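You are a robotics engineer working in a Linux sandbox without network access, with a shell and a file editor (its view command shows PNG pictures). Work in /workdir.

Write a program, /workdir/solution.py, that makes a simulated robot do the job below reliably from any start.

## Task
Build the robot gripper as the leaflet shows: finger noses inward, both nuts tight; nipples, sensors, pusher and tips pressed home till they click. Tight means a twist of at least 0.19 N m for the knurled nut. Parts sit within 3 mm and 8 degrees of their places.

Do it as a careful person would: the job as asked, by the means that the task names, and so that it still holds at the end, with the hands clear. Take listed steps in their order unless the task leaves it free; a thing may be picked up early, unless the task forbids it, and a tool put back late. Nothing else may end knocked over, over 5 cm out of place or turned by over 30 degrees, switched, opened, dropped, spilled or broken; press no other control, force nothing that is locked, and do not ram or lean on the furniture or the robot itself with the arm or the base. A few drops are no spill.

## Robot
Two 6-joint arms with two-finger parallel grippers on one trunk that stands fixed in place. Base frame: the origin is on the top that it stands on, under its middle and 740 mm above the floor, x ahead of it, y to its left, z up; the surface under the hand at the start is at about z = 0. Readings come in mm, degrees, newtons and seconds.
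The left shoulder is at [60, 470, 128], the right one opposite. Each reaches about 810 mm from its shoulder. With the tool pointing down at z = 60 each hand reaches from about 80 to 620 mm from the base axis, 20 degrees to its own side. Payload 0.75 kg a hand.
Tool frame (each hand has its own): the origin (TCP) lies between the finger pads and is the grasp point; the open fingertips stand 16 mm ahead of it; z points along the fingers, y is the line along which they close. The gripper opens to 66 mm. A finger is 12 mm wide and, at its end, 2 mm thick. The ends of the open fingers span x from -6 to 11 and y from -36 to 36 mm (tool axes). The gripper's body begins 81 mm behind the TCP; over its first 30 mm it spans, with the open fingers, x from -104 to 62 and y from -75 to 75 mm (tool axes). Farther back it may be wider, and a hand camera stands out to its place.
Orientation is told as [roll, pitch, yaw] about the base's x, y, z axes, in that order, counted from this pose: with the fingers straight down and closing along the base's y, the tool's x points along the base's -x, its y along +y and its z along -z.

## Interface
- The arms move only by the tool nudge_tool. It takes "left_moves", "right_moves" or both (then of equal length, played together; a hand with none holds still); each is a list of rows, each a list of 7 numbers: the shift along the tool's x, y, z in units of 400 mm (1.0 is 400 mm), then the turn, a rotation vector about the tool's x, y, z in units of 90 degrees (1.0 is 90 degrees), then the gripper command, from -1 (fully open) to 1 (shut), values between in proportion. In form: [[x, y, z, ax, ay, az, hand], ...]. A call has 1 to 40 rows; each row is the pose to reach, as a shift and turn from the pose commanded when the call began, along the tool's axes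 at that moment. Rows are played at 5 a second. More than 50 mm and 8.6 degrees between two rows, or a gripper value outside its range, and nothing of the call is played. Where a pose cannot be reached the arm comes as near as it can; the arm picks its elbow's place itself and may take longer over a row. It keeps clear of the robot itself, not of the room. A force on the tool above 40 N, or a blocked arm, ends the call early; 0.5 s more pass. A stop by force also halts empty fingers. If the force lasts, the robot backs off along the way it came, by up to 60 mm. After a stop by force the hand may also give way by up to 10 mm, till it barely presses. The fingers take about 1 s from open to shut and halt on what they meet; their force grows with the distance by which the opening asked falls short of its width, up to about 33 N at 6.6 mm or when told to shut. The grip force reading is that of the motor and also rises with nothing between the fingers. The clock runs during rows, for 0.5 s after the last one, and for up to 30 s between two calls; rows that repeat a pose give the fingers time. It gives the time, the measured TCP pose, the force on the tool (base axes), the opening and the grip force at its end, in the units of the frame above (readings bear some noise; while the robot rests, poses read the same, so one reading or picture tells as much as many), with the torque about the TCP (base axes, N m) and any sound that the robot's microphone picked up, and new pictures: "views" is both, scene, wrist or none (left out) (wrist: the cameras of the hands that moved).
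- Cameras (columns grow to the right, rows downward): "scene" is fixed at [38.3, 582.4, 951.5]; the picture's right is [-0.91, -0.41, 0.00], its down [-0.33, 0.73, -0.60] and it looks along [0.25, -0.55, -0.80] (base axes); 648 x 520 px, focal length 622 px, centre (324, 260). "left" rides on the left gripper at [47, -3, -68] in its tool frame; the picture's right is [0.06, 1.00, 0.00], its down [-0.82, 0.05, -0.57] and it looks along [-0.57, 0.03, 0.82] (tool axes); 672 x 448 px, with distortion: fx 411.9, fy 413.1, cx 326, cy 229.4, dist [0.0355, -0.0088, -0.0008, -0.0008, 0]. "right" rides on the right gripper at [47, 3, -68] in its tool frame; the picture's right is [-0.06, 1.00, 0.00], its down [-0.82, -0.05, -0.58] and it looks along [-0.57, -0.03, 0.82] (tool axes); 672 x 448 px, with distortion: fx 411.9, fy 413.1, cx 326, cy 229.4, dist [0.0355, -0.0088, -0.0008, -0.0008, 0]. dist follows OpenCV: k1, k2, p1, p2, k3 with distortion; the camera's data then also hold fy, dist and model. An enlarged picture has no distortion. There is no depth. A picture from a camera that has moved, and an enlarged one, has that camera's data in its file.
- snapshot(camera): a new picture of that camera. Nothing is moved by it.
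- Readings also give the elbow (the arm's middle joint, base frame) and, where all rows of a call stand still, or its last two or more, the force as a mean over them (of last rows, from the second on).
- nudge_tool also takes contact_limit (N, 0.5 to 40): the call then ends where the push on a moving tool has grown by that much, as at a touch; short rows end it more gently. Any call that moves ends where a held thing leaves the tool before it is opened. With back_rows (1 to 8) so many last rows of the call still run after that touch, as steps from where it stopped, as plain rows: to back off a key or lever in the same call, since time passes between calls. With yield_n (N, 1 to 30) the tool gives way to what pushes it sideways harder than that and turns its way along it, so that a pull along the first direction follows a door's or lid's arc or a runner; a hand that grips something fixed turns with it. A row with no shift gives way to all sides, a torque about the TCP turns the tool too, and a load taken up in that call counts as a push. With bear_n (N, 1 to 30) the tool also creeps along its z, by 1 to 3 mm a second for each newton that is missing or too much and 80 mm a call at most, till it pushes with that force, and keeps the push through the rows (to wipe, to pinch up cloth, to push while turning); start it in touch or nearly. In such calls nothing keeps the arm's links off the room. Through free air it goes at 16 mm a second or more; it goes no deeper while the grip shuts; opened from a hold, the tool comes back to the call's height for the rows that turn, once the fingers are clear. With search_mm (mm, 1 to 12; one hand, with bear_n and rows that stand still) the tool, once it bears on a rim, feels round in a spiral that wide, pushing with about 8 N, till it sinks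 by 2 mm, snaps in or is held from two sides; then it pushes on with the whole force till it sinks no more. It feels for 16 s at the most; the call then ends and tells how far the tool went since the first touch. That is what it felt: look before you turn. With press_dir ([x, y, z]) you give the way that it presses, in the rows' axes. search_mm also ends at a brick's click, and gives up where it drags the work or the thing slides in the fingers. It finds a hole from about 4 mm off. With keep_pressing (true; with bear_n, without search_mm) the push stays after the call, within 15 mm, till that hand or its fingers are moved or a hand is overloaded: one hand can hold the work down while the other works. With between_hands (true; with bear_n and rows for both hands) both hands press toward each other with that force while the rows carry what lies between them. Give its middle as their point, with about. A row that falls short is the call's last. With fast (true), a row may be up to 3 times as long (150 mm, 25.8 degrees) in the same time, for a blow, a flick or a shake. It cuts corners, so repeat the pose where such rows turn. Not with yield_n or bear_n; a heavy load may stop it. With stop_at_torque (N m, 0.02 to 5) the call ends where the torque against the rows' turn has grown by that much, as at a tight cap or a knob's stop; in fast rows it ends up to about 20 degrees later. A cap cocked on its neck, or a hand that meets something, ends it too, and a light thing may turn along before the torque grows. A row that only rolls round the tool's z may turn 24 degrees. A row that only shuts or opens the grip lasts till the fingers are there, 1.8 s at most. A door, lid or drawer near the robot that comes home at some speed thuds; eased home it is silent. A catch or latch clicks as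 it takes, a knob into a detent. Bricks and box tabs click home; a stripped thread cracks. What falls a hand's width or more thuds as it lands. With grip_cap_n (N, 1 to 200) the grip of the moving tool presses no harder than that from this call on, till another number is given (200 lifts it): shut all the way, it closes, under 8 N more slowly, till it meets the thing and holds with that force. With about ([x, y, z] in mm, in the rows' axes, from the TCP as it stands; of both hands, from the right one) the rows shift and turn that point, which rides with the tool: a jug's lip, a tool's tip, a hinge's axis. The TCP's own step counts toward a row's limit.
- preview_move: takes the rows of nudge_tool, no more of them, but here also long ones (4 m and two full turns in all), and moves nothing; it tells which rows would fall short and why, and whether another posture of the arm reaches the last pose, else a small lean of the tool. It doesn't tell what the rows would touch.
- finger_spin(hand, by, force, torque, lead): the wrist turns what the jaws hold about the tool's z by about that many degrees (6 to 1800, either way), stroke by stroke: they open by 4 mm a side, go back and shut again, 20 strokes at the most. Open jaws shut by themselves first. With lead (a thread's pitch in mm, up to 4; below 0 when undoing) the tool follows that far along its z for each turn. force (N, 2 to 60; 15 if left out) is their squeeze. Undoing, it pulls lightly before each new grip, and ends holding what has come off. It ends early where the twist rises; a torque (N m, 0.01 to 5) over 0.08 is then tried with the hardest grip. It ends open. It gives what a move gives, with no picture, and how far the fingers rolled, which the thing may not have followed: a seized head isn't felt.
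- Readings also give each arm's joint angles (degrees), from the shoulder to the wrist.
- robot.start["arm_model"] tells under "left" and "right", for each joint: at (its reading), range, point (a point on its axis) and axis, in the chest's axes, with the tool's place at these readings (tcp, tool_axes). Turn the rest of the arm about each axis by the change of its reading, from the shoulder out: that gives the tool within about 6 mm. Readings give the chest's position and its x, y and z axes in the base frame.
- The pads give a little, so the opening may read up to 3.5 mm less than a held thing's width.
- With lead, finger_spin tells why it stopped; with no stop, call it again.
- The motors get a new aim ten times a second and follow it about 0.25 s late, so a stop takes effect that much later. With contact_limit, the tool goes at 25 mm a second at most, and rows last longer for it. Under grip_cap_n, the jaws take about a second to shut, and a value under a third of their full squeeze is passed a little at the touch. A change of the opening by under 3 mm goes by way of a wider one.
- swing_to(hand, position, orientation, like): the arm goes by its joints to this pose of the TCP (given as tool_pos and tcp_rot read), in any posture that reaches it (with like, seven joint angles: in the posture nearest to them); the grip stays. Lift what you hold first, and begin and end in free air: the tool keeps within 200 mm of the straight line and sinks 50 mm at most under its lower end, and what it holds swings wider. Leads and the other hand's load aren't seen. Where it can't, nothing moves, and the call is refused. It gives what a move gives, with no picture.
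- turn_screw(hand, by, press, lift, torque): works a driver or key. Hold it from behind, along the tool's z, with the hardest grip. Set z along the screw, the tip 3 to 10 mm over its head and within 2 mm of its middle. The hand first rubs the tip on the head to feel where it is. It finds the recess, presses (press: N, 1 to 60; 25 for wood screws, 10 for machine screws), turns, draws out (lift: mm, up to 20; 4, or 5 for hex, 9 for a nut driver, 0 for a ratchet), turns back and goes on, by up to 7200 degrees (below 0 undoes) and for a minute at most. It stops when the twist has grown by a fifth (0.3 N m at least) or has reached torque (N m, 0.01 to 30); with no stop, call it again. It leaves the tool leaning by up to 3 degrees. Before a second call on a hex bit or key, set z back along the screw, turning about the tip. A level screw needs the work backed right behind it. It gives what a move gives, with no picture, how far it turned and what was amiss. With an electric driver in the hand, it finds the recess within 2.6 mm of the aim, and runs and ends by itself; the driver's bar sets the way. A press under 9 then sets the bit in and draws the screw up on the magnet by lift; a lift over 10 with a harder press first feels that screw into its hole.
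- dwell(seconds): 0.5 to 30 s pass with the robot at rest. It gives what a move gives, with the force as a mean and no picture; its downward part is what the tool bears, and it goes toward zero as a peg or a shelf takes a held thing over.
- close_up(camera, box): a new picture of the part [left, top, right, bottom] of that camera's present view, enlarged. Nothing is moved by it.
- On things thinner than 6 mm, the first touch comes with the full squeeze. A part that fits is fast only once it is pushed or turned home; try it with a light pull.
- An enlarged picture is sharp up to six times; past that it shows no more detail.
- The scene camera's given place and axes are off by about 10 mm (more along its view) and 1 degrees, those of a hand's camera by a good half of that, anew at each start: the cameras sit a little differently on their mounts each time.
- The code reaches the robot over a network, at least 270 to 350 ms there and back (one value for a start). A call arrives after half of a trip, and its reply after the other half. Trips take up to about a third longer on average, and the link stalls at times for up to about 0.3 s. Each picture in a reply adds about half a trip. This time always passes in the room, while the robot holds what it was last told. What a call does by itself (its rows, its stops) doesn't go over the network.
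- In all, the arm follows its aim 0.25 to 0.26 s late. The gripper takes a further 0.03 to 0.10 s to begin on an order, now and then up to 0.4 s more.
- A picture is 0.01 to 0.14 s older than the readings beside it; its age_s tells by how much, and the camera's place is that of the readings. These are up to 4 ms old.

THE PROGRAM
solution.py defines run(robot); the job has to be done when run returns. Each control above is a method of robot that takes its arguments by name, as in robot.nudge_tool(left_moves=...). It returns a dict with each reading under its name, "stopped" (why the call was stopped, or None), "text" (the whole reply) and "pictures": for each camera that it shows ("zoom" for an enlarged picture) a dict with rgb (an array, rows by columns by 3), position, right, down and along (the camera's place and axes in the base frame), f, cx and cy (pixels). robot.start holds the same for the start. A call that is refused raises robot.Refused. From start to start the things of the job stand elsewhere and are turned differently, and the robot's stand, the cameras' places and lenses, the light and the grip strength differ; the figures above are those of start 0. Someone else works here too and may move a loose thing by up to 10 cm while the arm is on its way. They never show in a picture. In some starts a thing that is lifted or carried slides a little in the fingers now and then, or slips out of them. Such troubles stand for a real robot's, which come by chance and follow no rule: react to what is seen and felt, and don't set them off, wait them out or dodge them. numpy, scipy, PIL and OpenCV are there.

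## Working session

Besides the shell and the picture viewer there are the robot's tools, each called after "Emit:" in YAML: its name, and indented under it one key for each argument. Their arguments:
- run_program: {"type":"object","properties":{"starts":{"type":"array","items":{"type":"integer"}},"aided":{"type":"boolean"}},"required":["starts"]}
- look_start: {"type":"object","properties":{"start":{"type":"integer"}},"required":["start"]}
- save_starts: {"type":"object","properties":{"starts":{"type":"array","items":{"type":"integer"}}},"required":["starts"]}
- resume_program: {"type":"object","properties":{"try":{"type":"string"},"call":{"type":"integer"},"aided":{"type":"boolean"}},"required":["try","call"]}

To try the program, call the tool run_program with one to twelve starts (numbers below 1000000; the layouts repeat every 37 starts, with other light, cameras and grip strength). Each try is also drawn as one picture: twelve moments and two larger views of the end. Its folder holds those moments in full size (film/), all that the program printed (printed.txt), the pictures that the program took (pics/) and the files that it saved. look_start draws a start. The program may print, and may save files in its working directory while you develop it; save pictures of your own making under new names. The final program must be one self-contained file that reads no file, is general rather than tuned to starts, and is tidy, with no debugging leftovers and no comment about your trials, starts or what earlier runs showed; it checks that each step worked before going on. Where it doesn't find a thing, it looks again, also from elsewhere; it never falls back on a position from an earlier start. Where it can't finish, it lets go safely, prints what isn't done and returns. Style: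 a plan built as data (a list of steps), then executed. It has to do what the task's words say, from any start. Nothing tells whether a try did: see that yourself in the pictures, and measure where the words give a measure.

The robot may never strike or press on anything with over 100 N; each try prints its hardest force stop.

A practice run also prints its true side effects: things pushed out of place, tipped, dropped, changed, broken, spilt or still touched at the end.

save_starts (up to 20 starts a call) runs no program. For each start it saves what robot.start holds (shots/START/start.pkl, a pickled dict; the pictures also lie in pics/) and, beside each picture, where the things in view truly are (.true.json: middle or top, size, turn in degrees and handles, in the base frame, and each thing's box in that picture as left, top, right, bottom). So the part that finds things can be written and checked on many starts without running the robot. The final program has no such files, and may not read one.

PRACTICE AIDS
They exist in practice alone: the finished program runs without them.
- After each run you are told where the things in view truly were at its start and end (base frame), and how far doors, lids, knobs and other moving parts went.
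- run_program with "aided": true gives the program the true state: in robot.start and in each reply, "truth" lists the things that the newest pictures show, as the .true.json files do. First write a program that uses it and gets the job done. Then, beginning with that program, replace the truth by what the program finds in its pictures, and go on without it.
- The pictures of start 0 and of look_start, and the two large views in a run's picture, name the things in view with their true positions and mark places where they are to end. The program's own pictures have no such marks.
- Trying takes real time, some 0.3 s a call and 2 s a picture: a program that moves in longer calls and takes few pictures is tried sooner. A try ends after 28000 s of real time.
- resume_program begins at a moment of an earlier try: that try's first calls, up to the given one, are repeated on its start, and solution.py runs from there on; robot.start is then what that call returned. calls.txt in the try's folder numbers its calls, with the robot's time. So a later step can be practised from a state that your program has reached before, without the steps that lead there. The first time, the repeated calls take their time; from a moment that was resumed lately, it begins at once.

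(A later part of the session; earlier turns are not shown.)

```bash
cd /workdir && cat src/e_world.py src/g_survey.py
```

```text
# ---------------------------------------------------------------- the map of the table

JITTER = spread(0.3, 0.3, 0.3, 0.1, 0.1, 0.1)
FLAT = [0, 1, 5]


@dataclass(eq=False)
class Thing:
    """Something on the table; `evidence` tells how well the pictures bore it out."""
    kind: str
    place: np.ndarray
    shape: Shape = None
    evidence: float = 0.0

    def __post_init__(self):
        self.shape = self.shape or SHAPES[self.kind]

    @property
    def body(self):
        return self.place @ self.shape.rest

    @property
    def spot(self):
        return self.place[:2, 3]

    def distances(self, points):
        return self.shape.distances(apply(inverse(self.place), points))


def gap_between(shape, place, things):
    """The least distance of the shape at this place from any of the things, up to 30."""
    gap, back, corners = 30.0, inverse(place), apply(place, shape.corners)
    for thing in things:
        middle = apply(thing.place, thing.shape.middle)
        if shape.distances(apply(back, [middle]))[0] - thing.shape.radius < gap:
            edges = apply(back @ thing.place, thing.shape.creases(4.0)[:, :3])
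            gap = min(gap, shape.distances(edges).min(), thing.distances(corners).min())
    return gap


class Shot(Picture):
    """A picture of a hand camera, with the readings that go with it."""

    def __init__(self, data, chain, joints, opening):
        super().__init__(data)
        self.chain, self.joints = chain, joints
        self.jaws = jaws_shape(opening)
        self.blocked = self.cover([(self.jaws, inverse(chain.mount))], 5)
        self.sightings = {}
        self.refresh()

    def refresh(self):
        self.camera = self.chain.camera(self.joints)
        self.slopes = self.chain.camera_slopes(self.joints)

    def frame(self, thing):
        return inverse(self.camera) @ thing.place

    def ground(self, pixels, height=0.0):
        """Where the pixels' rays come down to this height."""
        rays = self.rays(pixels) @ self.camera[:3, :3].T
        return self.camera[:3, 3] + rays * (height - self.camera[2, 3]) / np.minimum(rays[..., 2:], -0.05)

    def share(self, thing):
        """How much of the thing lies in the free part of the picture."""
        seen = apply(self.frame(thing), thing.shape.creases(4.0)[:, :3])
        return float(np.mean(self.shows(self.project(seen)) & (seen[:, 2] > 15)))

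    def before(self, thing, things):
        """The (shape, frame) pairs of the things that may hide some of this one."""
        ray = apply(self.frame(thing), thing.shape.middle)
        others = [(other.shape, self.frame(other)) for other in things if other is not thing]
        return [(shape, frame) for shape, frame in others
                if length(np.cross(unit(ray), apply(frame, shape.middle))) < shape.radius + thing.shape.radius]

    @cached_property
    def grey(self):
        """The colour of the bare table."""
        return np.median(self.colours(~self.blocked)[::17], 0)

    def coloured_like(self, kind, mask):
        """The share of the masked pixels that have the colour of this kind of thing."""
        logs = np.log((self.colours(mask) + 8) / (self.grey + 8))
        hue = np.cumsum((0, *TINTS.get(kind, (0, 0))))
        expected = np.minimum(logs[:, [hue.argmax()]] + hue.max() - hue, np.log(263 / (self.grey + 8)))
        doubt = 0.15 + 0.2 * self.glare.mean()
        alike = length(np.diff(logs - expected)) < doubt + 0.35 * length(np.diff(expected))
        if kind in TINTS:
            alike &= ~self.glare[mask]
        elif kind in ("cover", "rack", "pusher"):
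            alike &= logs[:, 1] > -0.1 if kind == "pusher" else logs[:, 1] < -0.2
        return alike.sum() / max(len(alike), 1)

    def colour_fit(self, thing, frame):
        """That share among the pixels that the thing covers at this frame."""
        return self.coloured_like(thing.kind, self.cover([(thing.shape, frame)], -1) & ~self.blocked)

    def blobs(self, things, gap):
        """The clusters of edges on the table that none of the things explains."""
        busy = (self.gradient[0] > 2.0) & ~self.blocked
        busy &= ~self.cover([(thing.shape, self.frame(thing)) for thing in things], 5)
        _, labels, stats, _ = cv2.connectedComponentsWithStats(busy.astype(np.uint8))
        busy &= stats[labels, cv2.CC_STAT_AREA] > 10
        brush = cv2.getStructuringElement(cv2.MORPH_ELLIPSE, (gap, gap))
        count, labels = cv2.connectedComponents(cv2.dilate(busy.astype(np.uint8), brush))
        for label in range(1, count):
            mask = busy & (labels == label)
            pixels = np.argwhere(mask)[:, ::-1]
            points = self.ground(pixels, 15)
            slant = length(points - self.camera[:3, 3]) / self.camera[2, 3]
            usable = (slant < 1.75) & (abs(points[:, 0] - 320) < 400) & (abs(points[:, 1]) < 600)
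            if usable.sum() > 40:
                spot, radius = cv2.minEnclosingCircle(points[usable, :2].astype(np.float32))
                whole = self.shows(np.argwhere(labels == label)[:, ::-1], 1).all()
                yield Blob(self, np.nonzero(mask), np.array(spot), radius, slant.mean() + (not whole))


@dataclass
class Blob:
    shot: Shot
    mask: tuple
    spot: np.ndarray
    radius: float
    awkwardness: float


class Map:
    """The places of the things and the errors of the arms, fitted to all sightings together."""

    def __init__(self, chains, fixtures):
        self.chains, self.fixtures = chains, fixtures
        self.things, self.shots, self.jaw_sightings, self.failed_grasps = [], [], [], []
        self.counts = {**LARGE, **SMALL}
        self.built = SHAPES["flange"]
        self.adjust()

    def columns(self):
        sizes = [len(chain.errors) for chain in self.chains] + [3] * len(self.things)
        blocks = np.split(np.arange(sum(sizes)), np.cumsum(sizes)[:-1])
        return dict(zip(self.chains + self.things, blocks)), sum(sizes)

    def adjust(self, rounds=2):
        self.index, size = self.columns()
        for _ in range(rounds):
            stiffness, pull = np.eye(size) / 30 ** 2, np.zeros(size)
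            for columns, slopes, weights, errors in self._terms():
                stiffness[np.ix_(columns, columns)] += slopes.T @ weights @ slopes
                pull[columns] += slopes.T @ weights @ errors
            self.covariance = np.linalg.inv(stiffness)
            step = self.covariance @ pull
            for chain in self.chains:
                chain.errors = chain.errors + step[self.index[chain]]
            for thing in self.things:
                x, y, yaw = step[self.index[thing]]
                thing.place = thing.place @ flat_pose(x, y, 0, yaw)
            for shot in self.shots:
                shot.refresh()

    def _terms(self):
        for chain in self.chains:
            yield self.index[chain], np.eye(len(chain.errors)), np.diag(chain.DOUBTS ** -2), -chain.errors
        for chain, frame, weights in self.jaw_sightings:
            yield (self.index[chain][12:], -retell(inverse(chain.mount)), weights,
                   twist_between(inverse(chain.mount), frame))
        for shot in self.shots:
            if shot.sightings:
                yield self._shot_term(shot)

    def _shot_term(self, shot):
        things = list(shot.sightings)
        by_camera = np.vstack([-retell(shot.frame(thing)) for thing in things])
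        errors = [twist_between(shot.frame(thing), shot.sightings[thing][0]) for thing in things]
        trust = [shot.sightings[thing][1] for thing in things]
        weights = block_diag(*trust)
        for _ in range(3):
            gain = np.linalg.solve(by_camera.T @ weights @ by_camera + np.linalg.inv(JITTER), by_camera.T @ weights)
            rests = errors - (by_camera @ gain @ np.ravel(errors)).reshape(-1, 6)
            reduced = weights - weights @ by_camera @ gain
            weights = block_diag(*(own / (1 + rest @ own @ rest / 30) for own, rest in zip(trust, rests)))
        columns = np.concatenate([self.index[item] for item in [shot.chain] + things])
        slopes = np.c_[by_camera @ shot.slopes, np.kron(np.eye(len(things)), np.eye(6)[:, FLAT])]
        return columns, slopes, reduced, np.ravel(errors)

    def slack(self, shot, thing, shift=0.5, yaw=0.5):
        """The covariance of where the thing is expected in the shot, if it may be so far off."""
        by_camera = -retell(shot.frame(thing))
        columns, slopes = self.index[shot.chain], by_camera @ shot.slopes
        if thing in self.index:
            columns, slopes = np.r_[columns, self.index[thing]], np.c_[slopes, np.eye(6)[:, FLAT]]
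        return (slopes @ self.covariance[np.ix_(columns, columns)] @ slopes.T
                + by_camera @ JITTER @ by_camera.T + spread(shift, shift, 0.1, 0.05, 0.05, yaw))

    def see_jaws(self, data, chain, opening):
        """Finds from the fingers' outline how the camera sits on its mount."""
        picture, shape = Picture(data), jaws_shape(opening)
        anchor = inverse(chain.mount)
        slack = retell(anchor) @ spread(*chain.DOUBTS[12:]) @ retell(anchor).T
        fits = []
        for depth in range(-15, 16, 5):
            frame = shifted(anchor, (0, 0, depth))
            for _, shift in picture.likely_shifts(shape, frame, 70, 3, count=1):
                moved = shifted(frame, np.r_[shift * frame[2, 3] / picture.focal, 0])
                fits.append(picture.fit(shape, moved, slack, (14, 10, 6, 4, 2.5, 1.5), anchor=anchor))
        best = max(fits, key=lambda match: match.quality)
        if best.quality > 0.5:
            self.jaw_sightings.append((chain, *best.sighting()))
            self.adjust()

    @property
    def everything(self):
        return self.things + self.fixtures

    def match(self, shot, thing, shift=1.0, yaw=1.0):
        """Looks for the thing where the map expects it."""
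        return shot.seek(thing.shape, shot.frame(thing), self.slack(shot, thing, shift, yaw),
                         shot.before(thing, self.everything))

    def sight(self, shot, thing):
        shot.sightings.pop(thing, None)
        if shot.share(thing) > (0.3 if thing.kind in LARGE else 0.7):
            found = self.match(shot, thing)
            if found.quality > 0.6 and (thing.kind in SMALL or shot.colour_fit(thing, found.frame) > 0.6):
                shot.sightings[thing] = found.sighting()
        return thing in shot.sightings

    def of_kind(self, kind):
        return [thing for thing in self.things if thing.kind == kind]

    def missing(self, kinds):
        return [kind for kind in kinds if len(self.of_kind(kind)) < self.counts[kind]]

    def is_free(self, spot):
        point = np.array([[*spot, 5.0]])
        return all(thing.distances(point)[0] > 5 for thing in self.everything)

    def guess(self, blob, kind, shape):
        """The best match of this shape to the blob, or None if it is no such thing."""
        shot, mixed = blob.shot, len(shape.members) > 1
        if blob.radius < 0.35 * shape.radius or shot.coloured_like(kind, blob.mask) < 0.03:
            return None
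        trial = Thing(kind, flat_pose(*blob.spot), shape)
        slack = self.slack(shot, trial, min(abs(blob.radius - shape.radius), 90) / 3 + 3, 10)
        yaws = 360 if abs(shape.rest[2, 2]) < 0.99 else SYMMETRY.get(kind, 0)
        match = shot.seek(shape, shot.frame(trial), slack, shot.before(trial, self.everything), yaws, 4)
        trial.place = shot.camera @ match.frame
        colour = shot.colour_fit(trial, match.frame)
        shown = shot.share(trial) * len(match.points) / (len(shot.outline(shape, match.frame)[0]) + 1)
        if kind in LARGE and not mixed:
            likely = match.quality > 0.7 and match.weakest > 0.55 and colour > 0.65
        else:
            likely = match.quality > 0.55 and (mixed or colour > 0.4)
        log2('  large', kind, round(match.quality, 2), round(colour, 2), round(shown, 2)) if kind in LARGE and match.quality > 0.65 else 0
        if likely and shown > 0.65 and length(trial.spot - blob.spot) < blob.radius + 5:
            return match
        return None

    def discover_large(self, shot):
        for kind in self.missing(LARGE):
            shape = self.built if kind == "flange" else SHAPES[kind]
            for blob in shot.blobs(self.everything, 25):
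                match = self.guess(blob, kind, shape)
                thing = match and Thing(kind, levelled(shot.camera @ match.frame), shape)
                if thing and gap_between(shape, thing.place, self.everything) > -4:
                    self.things.append(thing)
                    if shot in self.shots:
                        shot.sightings[thing] = match.sighting()
                        self.sight_everywhere(thing)
                    break

    def sight_everywhere(self, thing):
        self.adjust()
        for shot in sorted(self.shots, key=lambda shot: -shot.share(thing)):
            if thing not in shot.sightings and self.sight(shot, thing):
                self.adjust()

    def identify(self, blob, forms, shots):
        """The thing that explains the blob best, judged in several shots; None if there is none."""
        options = []
        for kind, shape in forms:
            match = self.guess(blob, kind, shape)
            if match:
                thing = Thing(kind, levelled(blob.shot.camera @ match.frame), shape)
                views = [shot for shot in shots if shot is not blob.shot and shot.share(thing) > 0.9]
                views.sort(key=lambda shot: length(shot.camera[:2, 3] - thing.spot))
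                matches = [self.match(shot, thing, 1, 2) for shot in views[:3]]
                matches = [match] + [view for view in matches if len(view.points) > 10]
                thing.evidence = np.mean([view.evidence for view in matches])
                log2('    ?', blob.spot.round(), round(blob.radius), kind, round(lean_of(shape.rest)), thing.spot.round(), round(thing.evidence, 1), [round(view.quality, 2) for view in matches])
                if np.mean([view.quality for view in matches]) > 0.58:
                    options.append(thing)
        return max(options, key=lambda option: option.evidence, default=None)

    def discover_small(self, shots, forms):
        """Explains the blobs by these (kind, shape) pairs; of too many of a kind the best are kept."""
        blobs = [blob for shot in shots for blob in shot.blobs(self.everything, 9)]
        for blob in sorted(blobs, key=lambda blob: blob.awkwardness + blob.radius / 100):
            if blob.radius < 70 and self.is_free(blob.spot):
                thing = self.identify(blob, forms, shots)
                if thing and self.is_free(thing.spot):
                    self.things.append(thing)
        for kind in SMALL:
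            for thing in sorted(self.of_kind(kind), key=lambda thing: -thing.evidence)[self.counts[kind]:]:
                self.things.remove(thing)

    def discover_missing(self, shots):
        for _ in range(2):
            forms = [(kind, shape) for kind in self.missing(SMALL) for shape in rests(kind)]
            if forms:
                self.discover_small(shots, forms)

    def calibrate(self):
        """Finds the large things, and by them the errors of the arms."""
        for shot in self.shots:
            self.discover_large(shot)
        for thing in self.things:
            self.sight_everywhere(thing)

    def take_in(self, other):
        """Adds the map that one arm has made; the things that were known before tie the arms together."""
        self.shots += other.shots
        self.jaw_sightings += other.jaw_sightings
        for thing in other.things:
            twin = next(iter(self.of_kind(thing.kind)), thing)
            flip = flat_pose(0, 0, 0, 180 * round(yaw_of(inverse(thing.place) @ twin.place) / 180))
            apart = twist_between(thing.place @ flip, twin.place)
            for shot in other.shots:
                frame, weights = shot.sightings.pop(thing, (None, None))
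                if frame is not None and length(apart[:3]) < 110 and length(apart[3:]) < 15:
                    shot.sightings[twin] = frame @ flip, retell(flip) @ weights @ retell(flip).T
            if twin is thing:
                self.things.append(thing)
        self.adjust(4)

    def study(self):
        """Completes the map: first the large things, then the small ones."""
        for thing in self.things:
            self.sight_everywhere(thing)
        for doubt in (25, 25, 6):
            self.refine_leaflet(doubt)
        self.calibrate()
        self.discover_small(self.shots, [(kind, SHAPES[kind]) for kind in SMALL])
        self.discover_missing(self.shots)
        for shot, thing in itertools.product(self.shots, self.things):
            self.sight(shot, thing)
        self.adjust(3)
        self.shots = []

    def review(self, shots):
        """Forgets the things that these shots do not bear out, and looks in them for all that are missing."""
        for thing in list(self.things):
            views = [self.match(shot, thing) for shot in shots
                     if shot.share(thing) > (0.5 if thing.kind in LARGE else 0.9)]
            qualities = [view.quality for view in views if len(view.points) > 15]
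            if qualities and np.mean(qualities) < 0.5:
                log('    forget', thing.kind, thing.spot.round(), np.round(qualities, 2))
                self.things.remove(thing)
        for shot in shots:
            self.discover_large(shot)
        self.discover_missing(shots)

    def refine_leaflet(self, doubt):
        """Moves the leaflet to the place near by that the shots together bear out best."""
        leaflet = self.fixtures[-1]
        views = sorted(self.shots, key=lambda shot: -shot.share(leaflet))[:10]
        wide, close = spread(doubt, doubt, 0.5, 0.1, 0.1, 1.5), spread(1, 1, 0.3, 0.1, 0.1, 0.2)

        def support(place):
            return sum(shot.fit(leaflet.shape, inverse(shot.camera) @ place, close, (5, 2)).evidence for shot in views)

        leaflet.place = max((levelled(shot.camera @ shot.seek(leaflet.shape, shot.frame(leaflet), wide).frame)
                             for shot in views), key=support)

SURVEY = [(180, 15, 0, -15), (300, -5, 30, -15), (360, 5, 0, 0), (360, 25, -30, -15), (420, 35, 30, -15),
          (420, 35, -30, -15), (440, 48, -60, 10), (420, 55, -30, -15), (300, 45, -150, -15),
          (300, 65, 0, 0), (470, 65, 120, -15), (360, 65, 150, -15), (300, 45, 120, -15),
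          (240, 35, 150, -15)]
PARKED = (200, 0)


def find_leaflet(data):
    """The leaflet as the scene camera shows it."""
    picture, shape, camera = Picture(data), SHAPES["leaflet"], camera_pose(data)
    best = max((picture.seek(shape, inverse(camera) @ flat_pose(x, y), spread(25, 25, 10, 1, 1, 4))
                for x in (470, 560, 650) for y in (-200, -100, 0, 100, 200, 300)),
               key=lambda match: match.evidence)
    place = camera @ best.frame
    ray = place[:3, 3] - camera[:3, 3]
    return Thing("leaflet", levelled(shifted(place, -ray * place[2, 3] / ray[2])))


def survey(robot, arms):
    """Looks the table over with each arm in turn, and makes the map."""
    for arm in arms:
        arm.swing(arm.polar(*PARKED))
    fixtures = [Thing("trunk", pose())] + [Thing("mount", flat_pose(*arm.chain.shoulder[:2])) for arm in arms]
    fixtures.append(find_leaflet(robot.snapshot(camera="scene")["pictures"]["scene"]))
    table = Map([arm.chain for arm in arms], fixtures)
    for arm in arms:
        half = Map([arm.chain], fixtures)
        half.see_jaws(robot.snapshot(camera=arm.side)["pictures"][arm.side], arm.chain, arm.opening)
        for view in SURVEY:
            arm.swing(arm.polar(*view))
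            half.shots.append(arm.look())
        arm.swing(arm.polar(*PARKED))
        half.calibrate()
        table.take_in(half)
    table.study()
    return table
```

```bash
cd /workdir && cat src/h_plan.py; cat dev.py; cat pics.py; cat src/x2.py
```

```text
# ---------------------------------------------------------------- choosing grasps

PINCH = np.array([2.5, 0.0, 11.5])  # where the pads meet a part, in the tool's frame
HOVER = 40.0
EASY_REACH = 555.0  # how far from its shoulder a hand can work upright
SLIGHT_LEANS = (0, 10, 20)
ALL_LEANS = (0, 12, -12, 24, -24, 35, -35, 44, -44, 50)


@dataclass(frozen=True)
class Hold:
    """Where a part may be pinched: a point, the width there and the ways the camera may face."""
    point: tuple
    width: float
    yaws: tuple = tuple(range(0, 360, 15))
    cost: float = 0.0


HOLDS = {
    "sensor": [Hold((0, 0, 21), 14)],
    "nipple": [Hold((0, 0, 18.5), 14.9, tuple(range(0, 360, 60))),
               Hold((0, 0, 18.5), 17.2, tuple(range(30, 360, 60)), 4.0)],
    "ring": [Hold((0, 0, 6), 26)],
    "pin": [Hold((0, 0, 21.5), 8)],
    "housing": [Hold((0, 0, 16), 46, (0, 180))],
    "piston": [Hold((0, 0, 22), 12)],
    "guide": [Hold((0, 0, 8), 46, (0, 180))],
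    "slide": [Hold((0, 0, 19), 14, (0, 90, 180, 270))],
    "cover": [Hold((0, 0, 5.8), 46, (0, 180))],
    "pusher": [Hold((0, 0, 8.5), 18)],
    "nut": [Hold((0, 0, 12), 26)],
    "finger": [Hold((0, 0, 24), 24, (0, 180)), Hold((4.35, 0, 35), 32.7, (90, 270), 0.5)],
    "tip": [Hold((0, 0, 12), 16)],
}


@cache
def hand_shape(opening):
    """All of the hand that may touch something: fingers, camera, body and wrist."""
    shape = Shape()
    for blade in jaws_shape(opening).solids[::2]:
        shape.solid(blade)
    for side in (1, -1):
        shape.prism(rectangle(50, 38, 0, side * (opening / 2 + 27)), -81, -42)
    shape.prism(rectangle(44, 44, 48), -115, -54)
    shape.prism(rectangle(84, 154), -150, -78)
    shape.prism(rectangle(70, 54, -71), -145, -84)
    return shape.prism(rectangle(110, 110), -260, -150)


def clearance(tool):
    """How high the lowest corner of the hand is over the table."""
    return apply(tool, hand_shape(0).corners)[:, 2].min()


@dataclass
class Carry:
    """One move of a part: the arm, the tool's pose in the part's frame, and how the part is left."""
    arm: Arm
    grasp: np.ndarray
    width: float
    goal: Thing
    cost: float

    def claims(self, thing):
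        """The room that this carry of the thing needs."""
        hand = hand_shape(self.width + 14)
        return [self.goal] + [Thing("hand", end.body @ self.grasp, hand) for end in (thing, self.goal)]


def cheapest(carries):
    return min(filter(None, carries), key=lambda carry: carry.cost, default=None)


def alike(thing):
    """The thing in each turn in which it looks and works the same."""
    step = SYMMETRY.get(thing.kind, 15) if abs(thing.body[2, 2]) > 0.99 else 360
    return [replace(thing, place=thing.place @ flat_pose(0, 0, 0, yaw)) for yaw in range(0, 360, step)]


def grasps(thing, holds, leans):
    """(Tool pose in the part's frame, width, cost) of each way to take it with level jaws."""
    for hold, lean in itertools.product(holds, leans):
        for yaw in hold.yaws:
            across = thing.body[:3, :3] @ turn((0, 0, yaw))[:, 1]
            rotation = tool_rotation(np.degrees(np.arctan2(-across[0], across[1])), lean)
            tool = pose(apply(thing.body, hold.point), rotation) @ pose(-PINCH)
            rise = max(thing.place[2, 3] + 1.0 - clearance(tool), 0)
            if abs(across[2]) < 0.05 and rise < 4:
                yield inverse(thing.body) @ shifted(tool, UP * rise), hold.width, hold.cost + abs(lean) / 12


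def more_upright(thing):
    """The shapes in which a tipped part may be let go so that it ends nearer to upright."""
    upright, down = SHAPES[thing.kind], -thing.shape.rest[2, :3]
    shapes = [shape for shape in rests(thing.kind) if lean_of(shape.rest) < lean_of(thing.body) - 40]
    if down[2] < 0.99:
        side = unit(down * (1, 1, 0))
        foot = upright.corners[upright.corners[:, 2] < 0.5] - upright.centre_of_mass
        slant = 0.5 * np.arctan2((foot @ side).max(), upright.centre_of_mass[2])
        shapes.append(tipped(upright, side * np.sin(slant) - UP * np.cos(slant)))
    return sorted(shapes, key=lambda shape: lean_of(shape.rest))


def dragged(thing, point, shift):
    """The thing after it has been drawn over the table by one of its points."""
    place, step = thing.place, shift / 10
    for _ in range(10):
        lever = place[:3, :3] @ point * (1, 1, 0)
        yaw = np.cross(lever, step)[2] / (lever @ lever + 0.6 * thing.shape.radius ** 2) / RAD
        place = shifted(place @ flat_pose(*point, yaw) @ pose(-point), step)
    return replace(thing, place=place)


class Planner:
    """Weighs the ways to move one thing among the others."""

    def __init__(self, table, thing, ignored=(), claims=()):
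        self.thing = thing
        self.obstacles = [other for other in (*table.everything, *claims) if other not in (thing, *ignored)]
        self.failed_grasps = table.failed_grasps
        self.landmarks = np.array([fixture.spot for fixture in table.fixtures])
        self.known, self.asked = {}, {}

    def strain(self, arm, tool, opening, lift=HOVER):
        """How awkward the pose is; infinite where the arm cannot go there and that much higher."""
        key = arm.side, opening, lift, (tool.round(2) + 0.0).tobytes()
            self.known[key] = np.inf
            joints = arm.chain.joints(tool)
            if joints[2] > JOINT_LOW[2] and abs(joints[3]) < JOINT_HIGH[3] + 10 and clearance(tool) > 0:
                margin = min(arm.margin(tool), arm.margin(shifted(tool, UP * lift)))
                gap = gap_between(hand_shape(opening), tool, self.obstacles) if margin > 0 else 0
                if gap > 1.5:
                    stretch = max(62 - joints[2], 0)
                    failures = sum(length(twist_between(tool, failed)) < 20 for failed in self.failed_grasps)
                    self.known[key] = (15 / (margin + 4) + 8 / gap + stretch / 5 + abs(joints[5]) / 300
                                       + arm.crowding(tool) ** 2 / 600 + 4 * failures + 4 * arm.glare)

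    def is_allowed(self, arm, tool):
        """Whether the robot lets the hand come down to this pose."""
        key = arm.side, (tool.round(2) + 0.0).tobytes()
        if key not in self.asked:
            self.asked[key] = not any(arm.is_held_off(arm.raised(tool, height)) for height in (0, 20, 45, 75))
        return self.asked[key]

    def carry(self, arm, thing, goals, lift=HOVER, leans=ALL_LEANS, holds=None):
        """The easiest carry of the thing to one of the goals, or None."""
        best = Carry(arm, None, 0, None, np.inf)
        for grasp, width, cost in grasps(thing, holds or HOLDS[thing.kind], leans):
            start = cost + self.strain(arm, thing.body @ grasp, width + 14) if cost < best.cost - 1 else np.inf
            for goal in goals if start < best.cost - 0.5 else []:
                total = start + self.strain(arm, goal.body @ grasp, width + 8, lift)
                if total < best.cost and all(self.is_allowed(arm, end.body @ grasp) for end in (thing, goal)):
                    best = Carry(arm, grasp, width, goal, total)
        return best if best.goal else None

    def free_spots(self, giver, taker):
        """Bare spots that suit both arms, the best first; the table is sure to reach as far as its fixtures."""
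        low, high = self.landmarks.min(0) + 50, self.landmarks.max(0) - 50
        grid = np.array([(x, y, 5.0) for x in np.arange(low[0], high[0], 12) for y in np.arange(low[1], high[1], 12)])
        inside = np.minimum(grid[:, :2] - low, high - grid[:, :2]).min(1)
        room = np.min([other.distances(grid) for other in self.obstacles] + [inside + 90], 0)
        outline = self.thing.shape.corners[:, :2]
        far_giver, far_taker = (length(grid[:, :2] - arm.chain.shoulder[:2]) for arm in (giver, taker))
        wanted = length(outline).max() + (45 if self.thing.body[2, 2] > 0.99 else 150)
        score = (np.minimum(room, wanted) - 0.5 * np.maximum(far_taker - 520, 0)
                 - 0.2 * np.maximum(far_giver - 540, 0) - 0.02 * length(grid[:, :2] - self.thing.spot)
                 - 0.5 * np.maximum(170 - length(grid[:, :2]), 0))
        usable = (far_taker < 580) & (far_giver < 660) & (np.minimum(far_giver, far_taker) > 280)
        usable &= room > outline.max(0).min() + 14
        for _ in range(10):
            if usable.any():
                spot = grid[np.where(usable, score, -np.inf).argmax()]
                usable &= length(grid - spot) > 40
                yield spot[:2]

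    def turned(self, spot, shape, step=30, room=14):
        """The thing in this shape at the spot, in each turn that makes a difference and has room."""
        span = SYMMETRY.get(self.thing.kind, 1) if abs(shape.rest[2, 2]) > 0.99 else 360
        stops = [Thing(self.thing.kind, flat_pose(*spot, 0, yaw), shape) for yaw in range(0, span, step)]
        return [stop for stop in stops if gap_between(shape, stop.place, self.obstacles) > room]

    def relay(self, giver, taker, onward):
        """The giver's carry to a spot from where the taker can go on; onward(taker, thing) plans that."""
        found = []
        if length(self.thing.spot - giver.chain.shoulder[:2]) < 740:
            for spot in self.free_spots(giver, taker):
                for stop in self.turned(spot, self.thing.shape):
                    second = onward(taker, stop)
                    first = second and self.carry(giver, self.thing, alike(stop))
                    if first:
                        found.append(replace(first, cost=first.cost + second.cost + 1))
                if len({tuple(carry.goal.spot) for carry in found}) >= 3:
                    break
        return cheapest(found)

    def first_carry(self, arms, takers, onward, easy):
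        """The carry that `onward` plans if it is easy; else the better of it and a way by another spot."""
        direct = cheapest(onward(arm, self.thing) for arm in takers)
        if direct and direct.cost < easy:
            return direct
        return cheapest([direct] + [self.relay(giver, taker, onward) for giver in arms for taker in takers])

    def toward_seat(self, arms, seats, lift):
        def onward(arm, thing):
            return self.carry(arm, thing, seats, lift, SLIGHT_LEANS)

        takers = [arm for arm in arms if length(seats[0].spot - arm.chain.shoulder[:2]) < 640]
        return self.first_carry(arms, takers, onward, 6)

    def toward_upright(self, arms):
        shapes = more_upright(self.thing)
        spots = {arm: list(self.free_spots(arm, arm))[:4] for arm in arms}

        def onward(arm, thing):
            for shape in shapes:
                goals = [goal for spot in spots[arm] for stop in self.turned(spot, shape, 15) for goal in alike(stop)]
                carry = self.carry(arm, thing, goals)
                if carry:
                    return replace(carry, cost=carry.cost + lean_of(shape.rest) / 10)
            return None

        return self.first_carry(arms, arms, onward, 25)

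    def aside(self, arms):
        """The easiest carry to a bare spot."""
        return cheapest(self.carry(arm, self.thing, alike(stop)) for arm in arms
                        for spot in list(self.free_spots(arm, arm))[:3] for stop in self.turned(spot, self.thing.shape))

    def toward_reach(self, arms, stud):
        """The least drag of the thing by its stud that brings this stud into easy reach."""
        found = []
        for arm, slant in itertools.product(arms, range(-45, 46, 15)):
            way = (arm.chain.shoulder - apply(self.thing.place, stud)) * (1, 1, 0)
            shift = turn((0, 0, slant)) @ unit(way) * (length(way) - EASY_REACH + 10) / np.cos(slant * RAD)
            goal = dragged(self.thing, stud, shift)
            twist = twist_between(self.thing.place, goal.place)
            upset = max(length(twist[:3]) / 40, length(twist[3:]) / 27)
            if upset < 1.5 and gap_between(goal.shape, goal.place, self.obstacles) > 12:
                carry = self.carry(arm, self.thing, [goal], holds=[Hold(tuple(stud), 5.8)])
                found.append(carry and replace(carry, cost=carry.cost + 20 * upset))
        return cheapest(found)
import json,glob,pickle,os,sys
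from PIL import Image
for f in sorted(glob.glob('/workdir/src/[a-w]_*.py')): exec(compile(open(f).read(),f,'exec'))
from mont import mont
np.set_printoptions(precision=2,suppress=True,linewidth=170)
def load(png):
    png=glob.glob(png)[0]
    d=json.load(open(png[:-4]+'.json')); d['rgb']=np.array(Image.open(png).convert('RGB'))
    return d
def campose(d):
    M=np.array([d['right'],d['down'],d['along']]).T
    u,s,v=np.linalg.svd(M)
    return pose(d['position'],u@v)
def truth(png):
    return json.load(open(glob.glob(png)[0][:-4]+'.true.json'))['things']
def draw(pic,items,scale=1,crop=False,size=None):
    im=cv2.resize(np.uint8(pic.smooth),None,fx=scale,fy=scale,interpolation=cv2.INTER_CUBIC).copy(); allp=[]
    for it in items:
        sh,T=it[:2]
        m=pic.match(sh,T,1.5,[o[:2] for o in items if o is not it])
        px=pic.project(apply(T,m.points)); e=m.errors(T); allp+=list(px)
        for p,ee,c in zip(px,e,m.clear):
            col=(0,255,0) if abs(ee)<0.8 and c>0.2 else (255,0,0)
            cv2.circle(im,tuple((((p+.5)*scale-.5)*16).astype(int)),12,col,-1,cv2.LINE_AA,4)
        if len(it)>2 and len(px): cv2.putText(im,it[2],tuple((px.min(0)*scale).astype(int)),0,0.4,(255,255,0),1)
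    if crop and allp:
        a=np.array(allp)*scale; lo=np.maximum(a.min(0)-20,0).astype(int); hi=(a.max(0)+20).astype(int)
        im=im[lo[1]:hi[1],lo[0]:hi[0]]
    if size:
        k=size/max(im.shape[:2]); im=cv2.resize(im,None,fx=k,fy=k,interpolation=cv2.INTER_AREA)
    return im
exec(open('/workdir/src/x2.py').read())
def rundir(d): return glob.glob(f'/workdir/runs/{d}' if '_' in d else f'/workdir/runs/{d}*')[0]
def calls(d,lo=0,hi=10**6):
    out=[];f=open(rundir(d)+'/calls.pkl','rb')
    while True:
        try: c=pickle.load(f)
        except Exception: return out
        if c[0]>hi: return out
        if c[0]>=lo:
            for p in c[3]['pictures'].values():
                if np.ndim(p['rgb'])<3: p['rgb']=cv2.imdecode(p['rgb'],1)
            out.append(c)
class Replay:
    def __init__(s,d,start): s.c=calls(d,0,70);s.i=0;s.start=pickle.load(open(f'/workdir/shots/{start}/start.pkl','rb'));s.Refused=KeyError
    def __getattr__(s,name):
        def call(**k):
            n,nm,kk,r=s.c[s.i];s.i+=1;assert nm==name,(n,nm,name);return r
        return call
def shots_of(d,b,lo=0,hi=10**6):
    out={}
    for n,name,k,r in calls(d,lo,hi):
        for a in b.arms:
            if a.side in r['pictures'] and a.side+'_tool_pos' in r:
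                a._note(r);out[n]=a.look()
    return out
log=print
def top(b,extra=(),k=0.8):
    im=np.full((int(800*k),int(1200*k),3),255,np.uint8)
    P=lambda p:np.int32(np.c_[(600-np.atleast_2d(p)[:,1])*k,(700-np.atleast_2d(p)[:,0])*k])
    for a in b.arms:
        for r in (580,): cv2.circle(im,tuple(P(a.chain.shoulder)[0].tolist()),int(r*k),(200,200,255),1)
    for t in list(b.table.everything)+list(extra):
        for s in t.shape.solids: cv2.polylines(im,[cv2.convexHull(P(apply(t.place,s)))],True,(255,0,0) if any(t is e for e in extra) else (0,0,0),1)
        cv2.putText(im,t.kind,tuple((P(t.spot)[0]+(8,-8)).tolist()),0,0.4,(0,120,0),1)
    return im
Arm.glare=0
def crop(s,th,m,sz=230,mm=22):
    c=s.project(apply(m.frame,th.shape.middle));r=int(mm*s.focal[0]/apply(m.frame,th.shape.middle)[2]);k=sz/(2*r)
    im=cv2.resize(cv2.getRectSubPix(np.uint8(s.smooth),(2*r,2*r),tuple(c)),(sz,sz),interpolation=cv2.INTER_CUBIC);raw=im.copy()
    for p,sc in zip(s.project(apply(m.frame,m.points)),m.scores):
        cv2.circle(im,tuple(((p-c)*k+sz/2).astype(int).tolist()),2,(0,255,0) if sc>.5 else (255,0,0),-1)
    return raw,im
from dev import *
d=sys.argv[1];lo,hi=(int(sys.argv[2]),int(sys.argv[3])) if len(sys.argv)>3 else (0,10**6)
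ims=[]
for n,name,k,r in calls(d,lo,hi):
    if lo<=n<=hi:
        for c,p in r['pictures'].items():
            im=np.array(p['rgb']).copy();cv2.putText(im,str(n),(5,440),0,1,(255,255,0),2);ims.append(im)
cols=2 if len(ims)<=4 else 3 if len(ims)<=9 else 4 if len(ims)<=16 else 5
mont(ims[:25],'/tmp/a.png',cols,float(sys.argv[4]) if len(sys.argv)>4 else min(0.8,2.1/cols))

import pickle,time,os,traceback
np.set_printoptions(precision=2,suppress=True,linewidth=200,legacy='1.25')
_LF={};_SPY=[None]
def _log(name,a):
    if name not in _LF: _LF[name]=open(name,'w')
    print(' '.join(' '.join(str(x) for x in a).split()),file=_LF[name],flush=True)
def log(*a): _log('log.txt',a)
def log2(*a): _log('log2.txt',a)
def N(): return _SPY[0].n if _SPY[0] else 0
NAMES={'gripper flange':'flange','dowel pin':'pin','orange cushion ring':'ring','yellow housing':'housing','piston':'piston','blue guide plate':'guide','jaw slide':'slide','black cover plate':'cover','gripper finger':'finger','brass hose nipple':'nipple','green sensor':'sensor','knurled nut':'nut','white pusher':'pusher','red finger tip':'tip','pin holder':'rack'}
class Spy:
    def __init__(s,robot,n=0): s._r=robot;s.start=robot.start;s.Refused=robot.Refused;s.n=n;s.f=open('calls.pkl','wb');_SPY[0]=s;s.b=None;s.told=[];s.truth=[];s.np=0
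    def __getattr__(s,name):
        def call(**k):
            r=getattr(s._r,name)(**k);s.n+=1
            d=dict(r);d['pictures']={c:{**p,'rgb':cv2.imencode('.png',np.asarray(p['rgb']))[1]} for c,p in r['pictures'].items()}
            pickle.dump((s.n,name,k,d),s.f);s.f.flush()
            if r.get('heard') and r['heard']!='snap': log(s.n,'HEARD',r['heard'])
            if r.get('truth') and r['pictures']: s.truth=r['truth'];s.odd()
            return r
        return call
    def odd(s):
        if not s.b: return
        known=[(k,apply(t.place@f,sh.middle)) for t in s.b.table.things for sh,f in t.shape.members for k in SHAPES if SHAPES[k] is sh]
        for t in s.truth:
            k=NAMES.get(t['name']);c=np.array(t['centre'])
            if k and not (s.b.arm.part and s.b.arm.part.kind==k) and not any(kk==k and length(p-c)<6 for kk,p in known+s.told):
                s.told.append((k,c));log(s.n,'TRUTH odd',k,c,'yaw',t['yaw'],'tilt',t['tilt'])
def truth_of(step):
    T=_SPY[0].truth;fl=[t for t in T if t['name']=='gripper flange']
    if fl:
        F=flat_pose(*fl[0]['centre'][:2],0,fl[0]['yaw']);want=apply(flat_pose(*step.seat),SHAPES[step.kind].middle)
        c=[(length(d),d.round(1),t['tilt'],wrap(t['yaw']-fl[0]['yaw'])) for t in T if NAMES.get(t['name'])==step.kind for d in [apply(inverse(F),t['centre'])-want]]
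        if c: log('  TRUE',step.kind,*min(c,key=lambda x:x[0])[1:],'flange',fl[0]['centre'],fl[0]['yaw'])
def _kind(sh): return next(k for k in SHAPES if SHAPES[k] is sh)
def _pack(t): return t and (t.kind,t.place,[(_kind(sh),f) for sh,f in t.shape.members],t.evidence)
def _shape(m): return SHAPES[m[0][0]] if len(m)==1 and np.allclose(m[0][1],np.eye(4)) else group([(SHAPES[k],f) for k,f in m])
def _unpack(p): return p and Thing(p[0],p[1],_shape(p[2]),p[3])
def save(name,b):
    t=b.table
    pickle.dump(dict(v=2,arm=b.arms.index(b.arm),done=[PLAN.index(x) for x in b.done],n=N(),counts=t.counts,built=[(_kind(sh),f) for sh,f in t.built.members],cov=t.covariance[:36,:36],
      arms=[{**{k:getattr(a,k) for k in('side','sign','asked','ways','joints','opening','aim','gripped','load','heard','held')},'part':_pack(a.part),'err':a.chain.errors,'mount':a.chain.given_mount} for a in b.arms],things=[_pack(x) for x in t.things],fixtures=[_pack(x) for x in t.fixtures]),open('%s%d.pkl'%(name,N()),'wb'))
def restore(name,robot):
    d=pickle.load(open(name,'rb'));arms=[];robot=Spy(robot,d['n']) if robot else None
    for e in d['arms']:
        a=Arm.__new__(Arm);a.__dict__.update(e);a.robot=robot;a.part=_unpack(e["part"]);a.chain=TrueChain((60,470*a.sign,128),e['mount']);a.reply=dict(pictures={},clock=0);arms.append(a)
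    t=Map([a.chain for a in arms],[])
    for a in arms: a.chain.errors=a.err
    t.things=[_unpack(x) for x in d['things']];t.fixtures=[_unpack(x) for x in d['fixtures']];t.counts=d['counts'];t.built=_shape(d['built']);t.covariance=d['cov']
    b=Builder(arms,t);b.arm=arms[d['arm']];b.done={PLAN[i] for i in (d['done'] if 'v' in d or not d['done'] else [0,1]+[i+2 for i in d['done']])}
    if robot: robot.b=b
    return b
def st(arm,tag,goal=None):
    r=arm.reply;h=arm.side;p=arm.held[:3,3] if arm.part else PINCH
    log(N(),h[0],tag,'miss' if goal is not None else 'pos',(-arm.miss(goal,p) if goal is not None else arm.tool[:3,3]).round(1),turn_vector(arm.tool@inverse(goal)).round(1) if goal is not None else '','F',r[h+'_wrist_force'],'open',arm.opening,r['stopped'] or '',r.get('heard',''))
def begin(b,step,n):
    log('=== STEP',PLAN.index(step),step.action,step.kind,'try',n,'call',N(),'t',b.arm.reply.get('clock'));save('s',b)
    _SPY[0].np+=n>3
    if _SPY[0].np>12: raise KeyboardInterrupt
def go(b,last=99):
    try:
        carry_out(b,PLAN[:last])
        left=[i for i,x in enumerate(PLAN[:last]) if x not in b.done];log('FAILED' if left else 'ALL DONE',left)
        b.free_hands()
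        if not left:
            b.travel(pose(b.stack.place[:3,3]*(1,1,0)+unit((b.arm.chain.shoulder-b.stack.place[:3,3])*(1,1,0))*150,b.arm.polar(300,55)[:3,:3]));b.arm.look();log('FINAL')
            for x in PLAN[:last]: truth_of(x)
        b.park()
    except KeyboardInterrupt: log('FAILED gave up')
    except Exception: log('CRASH',traceback.format_exc()[-900:])
def fresh(robot):
    robot=Spy(robot);arms=[Arm(robot,'left'),Arm(robot,'right')];t=time.process_time();table=survey(robot,arms)
    log('SURVEY missing',table.missing(table.counts),round(time.process_time()-t),[(t.kind,t.spot.round(),round(t.evidence,1)) for t in table.things])
    robot.b=Builder(arms,table);return robot.b
def wrap(a,p=360.0): return (a+p/2)%p-p/2
```

```bash
cd /workdir && grep -n "TRUTH odd pusher" runs/064_start3723/log.txt | head; grep -n "SURVEY" runs/064_start3723/log.txt | cut -c1-1500;  grep "pusher" runs/064_start3723/log2.txt | head -20; echo; awk '/STEP 15 mount pusher try 1 /,/STEP 16/' runs/064_start87/log.txt | cut -c1-190 | head -70; python3 pics.py 064_start3723 430 482
```

```text
1:SURVEY missing [] 113 [('cover', array([384., 171.]), 0.0), ('guide', array([303., 276.]), 0.0), ('housing', array([152., 171.]), 0.0), ('flange', array([342., -86.]), 0.0), ('rack', array([ 231., -245.]), 0.0), ('pin', array([253., 28.]), 2.1), ('sensor', array([ 248., -415.]), 2.9), ('sensor', array([ 205., -126.]), 2.7), ('tip', array([294., 17.]), 2.6), ('pin', array([ 423., -452.]), 1.5), ('tip', array([ 469., -420.]), 2.8), ('nipple', array([210., -53.]), 3.0), ('ring', array([ 376., -192.]), 4.1), ('nut', array([ 387., -328.]), 2.2), ('nipple', array([ 148., -239.]), 3.1), ('nut', array([ 409., -409.]), 2.7), ('finger', array([272., 86.]), 3.8), ('finger', array([ 341., -275.]), 4.4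), ('slide', array([ 437., -220.]), 4.7), ('piston', array([ 97., -147.]), 3.0), ('slide', array([ 4., -294.]), 3.2), ('pusher', array([ 49., -187.]), 1.4)]
? [ 435. -221.] 26 pusher 0 [ 439. -219.] 1.5 [0.68, 0.75, 0.63, 0.54]
? [ 98. -150.] 22 pusher 0 [ 90. -151.] 0.5 [0.63, 0.48, 0.5, 0.42]
? [ 481. -253.] 62 pusher 0 [ 442. -215.] 1.0 [0.64, 0.73, 0.46, 0.65]
? [ 182. -279.] 5 pusher 90 [ 185. -276.] 0.7 [0.67, 0.51, 0.48, 0.53]
? [ 421. -211.] 18 pusher 180 [ 423. -224.] 1.0 [0.56, 0.53, 0.64, 0.62]
? [ 257. -404.] 13 pusher 0 [ 258. -404.] 0.6 [0.62, 0.48, 0.5, 0.46]
? [ 57. -185.] 13 pusher 90 [ 52. -187.] 0.8 [0.55, 0.53, 0.55, 0.57]
? [ 59. -190.] 14 pusher 180 [ 49. -188.] 1.4 [0.68, 0.74, 0.69]
? [286. 66.] 25 pusher 0 [285. 66.] -0.0 [0.56, 0.31, 0.19, 0.5]
? [388. -25.] 40 pusher 180 [388. -28.] -0.6 [0.56, 0.26, 0.17, 0.16]
? [ 481. -253.] 62 pusher 0 [ 442. -215.] 1.0 [0.64, 0.73, 0.46, 0.65]
? [ 481. -253.] 62 pusher 180 [ 441. -216.] 0.7 [0.66, 0.62, 0.65, 0.3]

=== STEP 15 mount pusher try 1 call 430 t 789.4
## 430 pusher 0 [ 455. -403.] right [170. -24.] cost 4.6 lean 0 joints [ 10. 20. 105. 0. 55. -7.] [76. 29. 89. 0. 62. 1.]
434 seen pusher 0.66 0.62 107 [-1.53 -0.14 0.23 0.01 -0.02 -0.04]
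!! 434 the pusher is the other way up [ 459.03 -401.85 59.65] 801.2
=== STEP 15 mount pusher try 2 call 434 t 801.2
443 looked round [] [('pusher', array([ 454., -403.]), 180), ('flange', array([305., 90.]), 0)]
## 443 pusher 180 [ 454. -403.] right [ 446. -420.] cost 15.3 lean 44 joints [ 3. 49. 65. 12. 108. 16.] [ -16. 22. 119. 60. 59. -112.]
445 seen pusher 0.88 0.85 71 [ 0.27 0.23 0.37 -0. -0. -0.01]
447 r at part miss [ 0.2 -0.7 1.5] [ 0.3 0.2 -0.3] F [14.3, 1.3, 6.5] open 31.9
448 r shut miss [-0.8 -5.3 1.5] [ 0.1 0.2 -0.8] F [10.8, -1.0, 9.1] open 16.9
449 held 0.87 69 [-0.02 0.02 -0.87 0.3 0. -0. ]
452 held 0.75 70 [ 0.24 0.06 -0.01 -0.11 -0.21 0. ]
454 r on table miss [ 0.1 -1.2 2. ] [ 0.9 -0.4 -0.2] F [-3.9, -0.5, 9.6] open 16.8
455 r on table miss [ 0.6 -1.3 1.8] [ 0.5 -0.2 0.1] F [-8.8, -3.2, 10.3] open 16.7
456 r on table miss [ 1. -1.2 1.8] [ 0.4 -0.2 0.2] F [-10.2, -2.6, 11.6] open 16.7
458 r open pos [ 443.2 -426.8 23.1] F [-6.6, -2.0, 9.3] open 31.8
459 seen pusher 0.63 0.59 82 [ 2.24 -0.63 0.26 0. 0. -4.19]
=== STEP 15 mount pusher try 3 call 459 t 847.5
## 459 pusher 90 [ 448. -418.] right [ 446. -420.] cost 5.7 lean 44 joints [ 20. 42. 79. -24. 97. -30.] [ -15. 21. 118. 58. 58. -130.]
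462 TRUTH odd pusher [ 446. -426. 9.] yaw -31.0 tilt 86
462 seen pusher 0.52 0.48 92 [-2.73 -4.27 0.05 0. -0. 1.09]
464 r at part miss [ 0.8 -0.7 0.9] [ 0.2 -0. -0.2] F [0.9, 0.4, 4.2] open 31.8
465 r shut miss [ 0.3 -0.3 0.9] [ 0.1 -0.1 -0.4] F [1.8, 1.9, 6.2] open 16.7
466 held 0.56 84 [-0.28 -0.47 -0.63 -0.61 0.74 -0.03] SLID 0.64 76 [ 7.47 0.01 -1.48 -1.68 9.1 1.08]
469 held 0.58 77 [-0.04 0.03 -0.18 0.08 -0.37 0. ]
471 r on table miss [ 0.9 0.1 -2.2] [-0.2 -0.2 0.1] F [3.2, -1.3, 2.9] open 16.6
473 r open pos [ 442.6 -437.1 24.8] F [2.2, -0.2, -1.4] open 33.5
474 seen pusher 0.74 0.62 15 [-6.22 -1.5 -0.29 0. 0. 0.01]
!! 474 the pusher is the other way up [ 443.17 -436.72 64.63] 877.3
=== STEP 15 mount pusher try 4 call 474 t 877.3
forget pusher [ 446. -426.] [0.56 0.5 0.42]
483 looked round [] [('pusher', array([ 448., -433.]), 180), ('flange', array([305., 90.]), 0)]
## 483 pusher 180 [ 448. -433.] right [ 446. -420.] cost 15.1 lean 44 joints [ -0. 47. 68. 11. 107. 14.] [ -16. 22. 119. 60. 59. -112.]
485 TRUTH odd pusher [ 444. -437. 8.] yaw 7.0 tilt 180
485 seen pusher 0.7 0.69 77 [-1.65 -0.66 0.27 -0. 0. -0.01]
487 r at part miss [-2.6 -0.8 1.6] [0.1 0.5 0. ] F [-9.7, 0.2, 7.1] open 31.4
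490 r at part miss [ 0.1 -0.8 1.8] [ 0.2 0.4 -0.3] F [11.5, -0.2, 8.4] open 31.5
491 r shut miss [-0.8 -1.8 1.7] [ 0.2 0.3 -0.6] F [8.4, 0.4, 8.4] open 16.6
492 held 0.76 68 [ 0.67 0.04 -1.11 -0.4 -0.4 0. ] SLID 0.88 69 [ 0.22 -0.08 -3.49 -0.7 -0.03 -0.41]
495 held 0.9 69 [ 0.37 0.07 0.31 -0.2 -0.66 -0.01]
497 r on table miss [ 0.9 -1.5 2.4] [ 0.3 -0.7 -0.1] F [0.0, -0.1, 7.3] open 16.6
498 r on table miss [ 0.9 -1.5 2.3] [ 1.2 -0.7 -0.3] F [-2.2, -0.6, 8.9] open 16.6
499 r on table miss [ 1. -1.6 2.1] [ 0.8 -0.2 -0.2] F [-9.2, -3.7, 11.2] open 16.5
501 r open pos [ 445.4 -425.4 23.2] F [-5.1, -1.6, 8.9] open 31.7
502 seen pusher 0.82 0.77 68 [ 1.15 1.84 0.72 -0. -0.07 0.16]
=== STEP 15 mount pusher try 5 call 502 t 928.3
## 502 pusher 90 [ 445. -418.] right [ 446. -420.] cost 5.9 lean 44 joints [ 22. 40. 82. -26. 95. -32.] [ -15. 21. 118. 58. 58. -130.]
505 seen pusher 0.73 0.71 92 [-0.59 -3.46 0.19 0. -0.02 -0.29]
507 r at part miss [ 0.2 -0.2 0.9] [0.1 0. 0. ] F [1.6, 2.1, 4.8] open 31.4
508 r shut miss [-0.3 -0.1 0.9] [-0.1 0. -0.1] F [-2.1, -0.2, 5.2] open 16.8
509 held 0.74 88 [-0.81 -0.09 -0.57 -0.33 -0.31 -0.01] SLID 0.86 85 [-3.78 -0.01 0.01 -0.21 0.46 0.13]
512 held 0.94 86 [ 0.11 -0.07 -0.14 -0.08 -0.41 0.01]
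514 r on table miss [-0.6 1.7 1.8] [-0.1 0.1 0.5] F [-1.4, -0.7, 7.7] open 16.8
515 r on table miss [-0.2 1.7 1.8] [-0.1 0.1 0.3] F [-3.0, -0.5, 10.1] open 16.8
516 r on table miss [-0.1 1.7 1.8] [-0.1 0.1 0.2] F [-1.5, -1.0, 10.8] open 16.8
518 r open pos [ 445.8 -422.8 19. ] F [0.6, 0.7, 0.7] open 33.5
519 seen pusher 0.88 0.81 110 [ 3. -0.03 1.3 0.01 -0.08 0.35]
=== STEP 15 mount pusher try 6 call 519 t 961.1
## 519 pusher 0 [ 447. -417.] right [170. -24.] cost 4.7 lean 0 joints [ 8. 18. 108. 0. 54. 7.] [76. 29. 89. 0. 62. 1.]
522 seen pusher 0.7 0.66 108 [-1.25 -3.77 0.38 -0.01 0.01 4.21]
!! 522 the pusher is the other way up [ 452.38 -418.24 59.83] 970.9
=== STEP 15 mount pusher try 7 call 522 t 970.9
531 looked round [] [('pusher', array([ 450., -419.]), 180), ('flange', array([305., 90.]), 0)]
## 531 pusher 180 [ 450. -419.] right [ 86. -180.] cost 14.8 lean 44 joints [ 28. 30. 101. -42. 74. -46.] [111. 21. 120. -39. 75. 127.]
533 seen pusher 0.87 0.84 70 [ 0.54 0.53 0.34 -0.01 0.01 -0. ]
535 r at part miss [-0.6 -0.1 1.9] [-0.6 -0.2 0.1] F [0.0, 0.0, 7.2] open 32.5
536 r shut miss [-2.6 0.1 1.9] [-1. 0.1 -0. ] F [0.3, 3.3, 8.9] open 16.9
537 held 0.88 69 [-0.05 0.01 -1.06 0.18 0.14 -0. ]
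detour [30. 30. 30. 30. 30. 30. 30. 30. 30. -1. 21. 30.]
542 held 0.73 68 [-0.04 -0.01 0.18 -0.03 -0.52 0. ]
```

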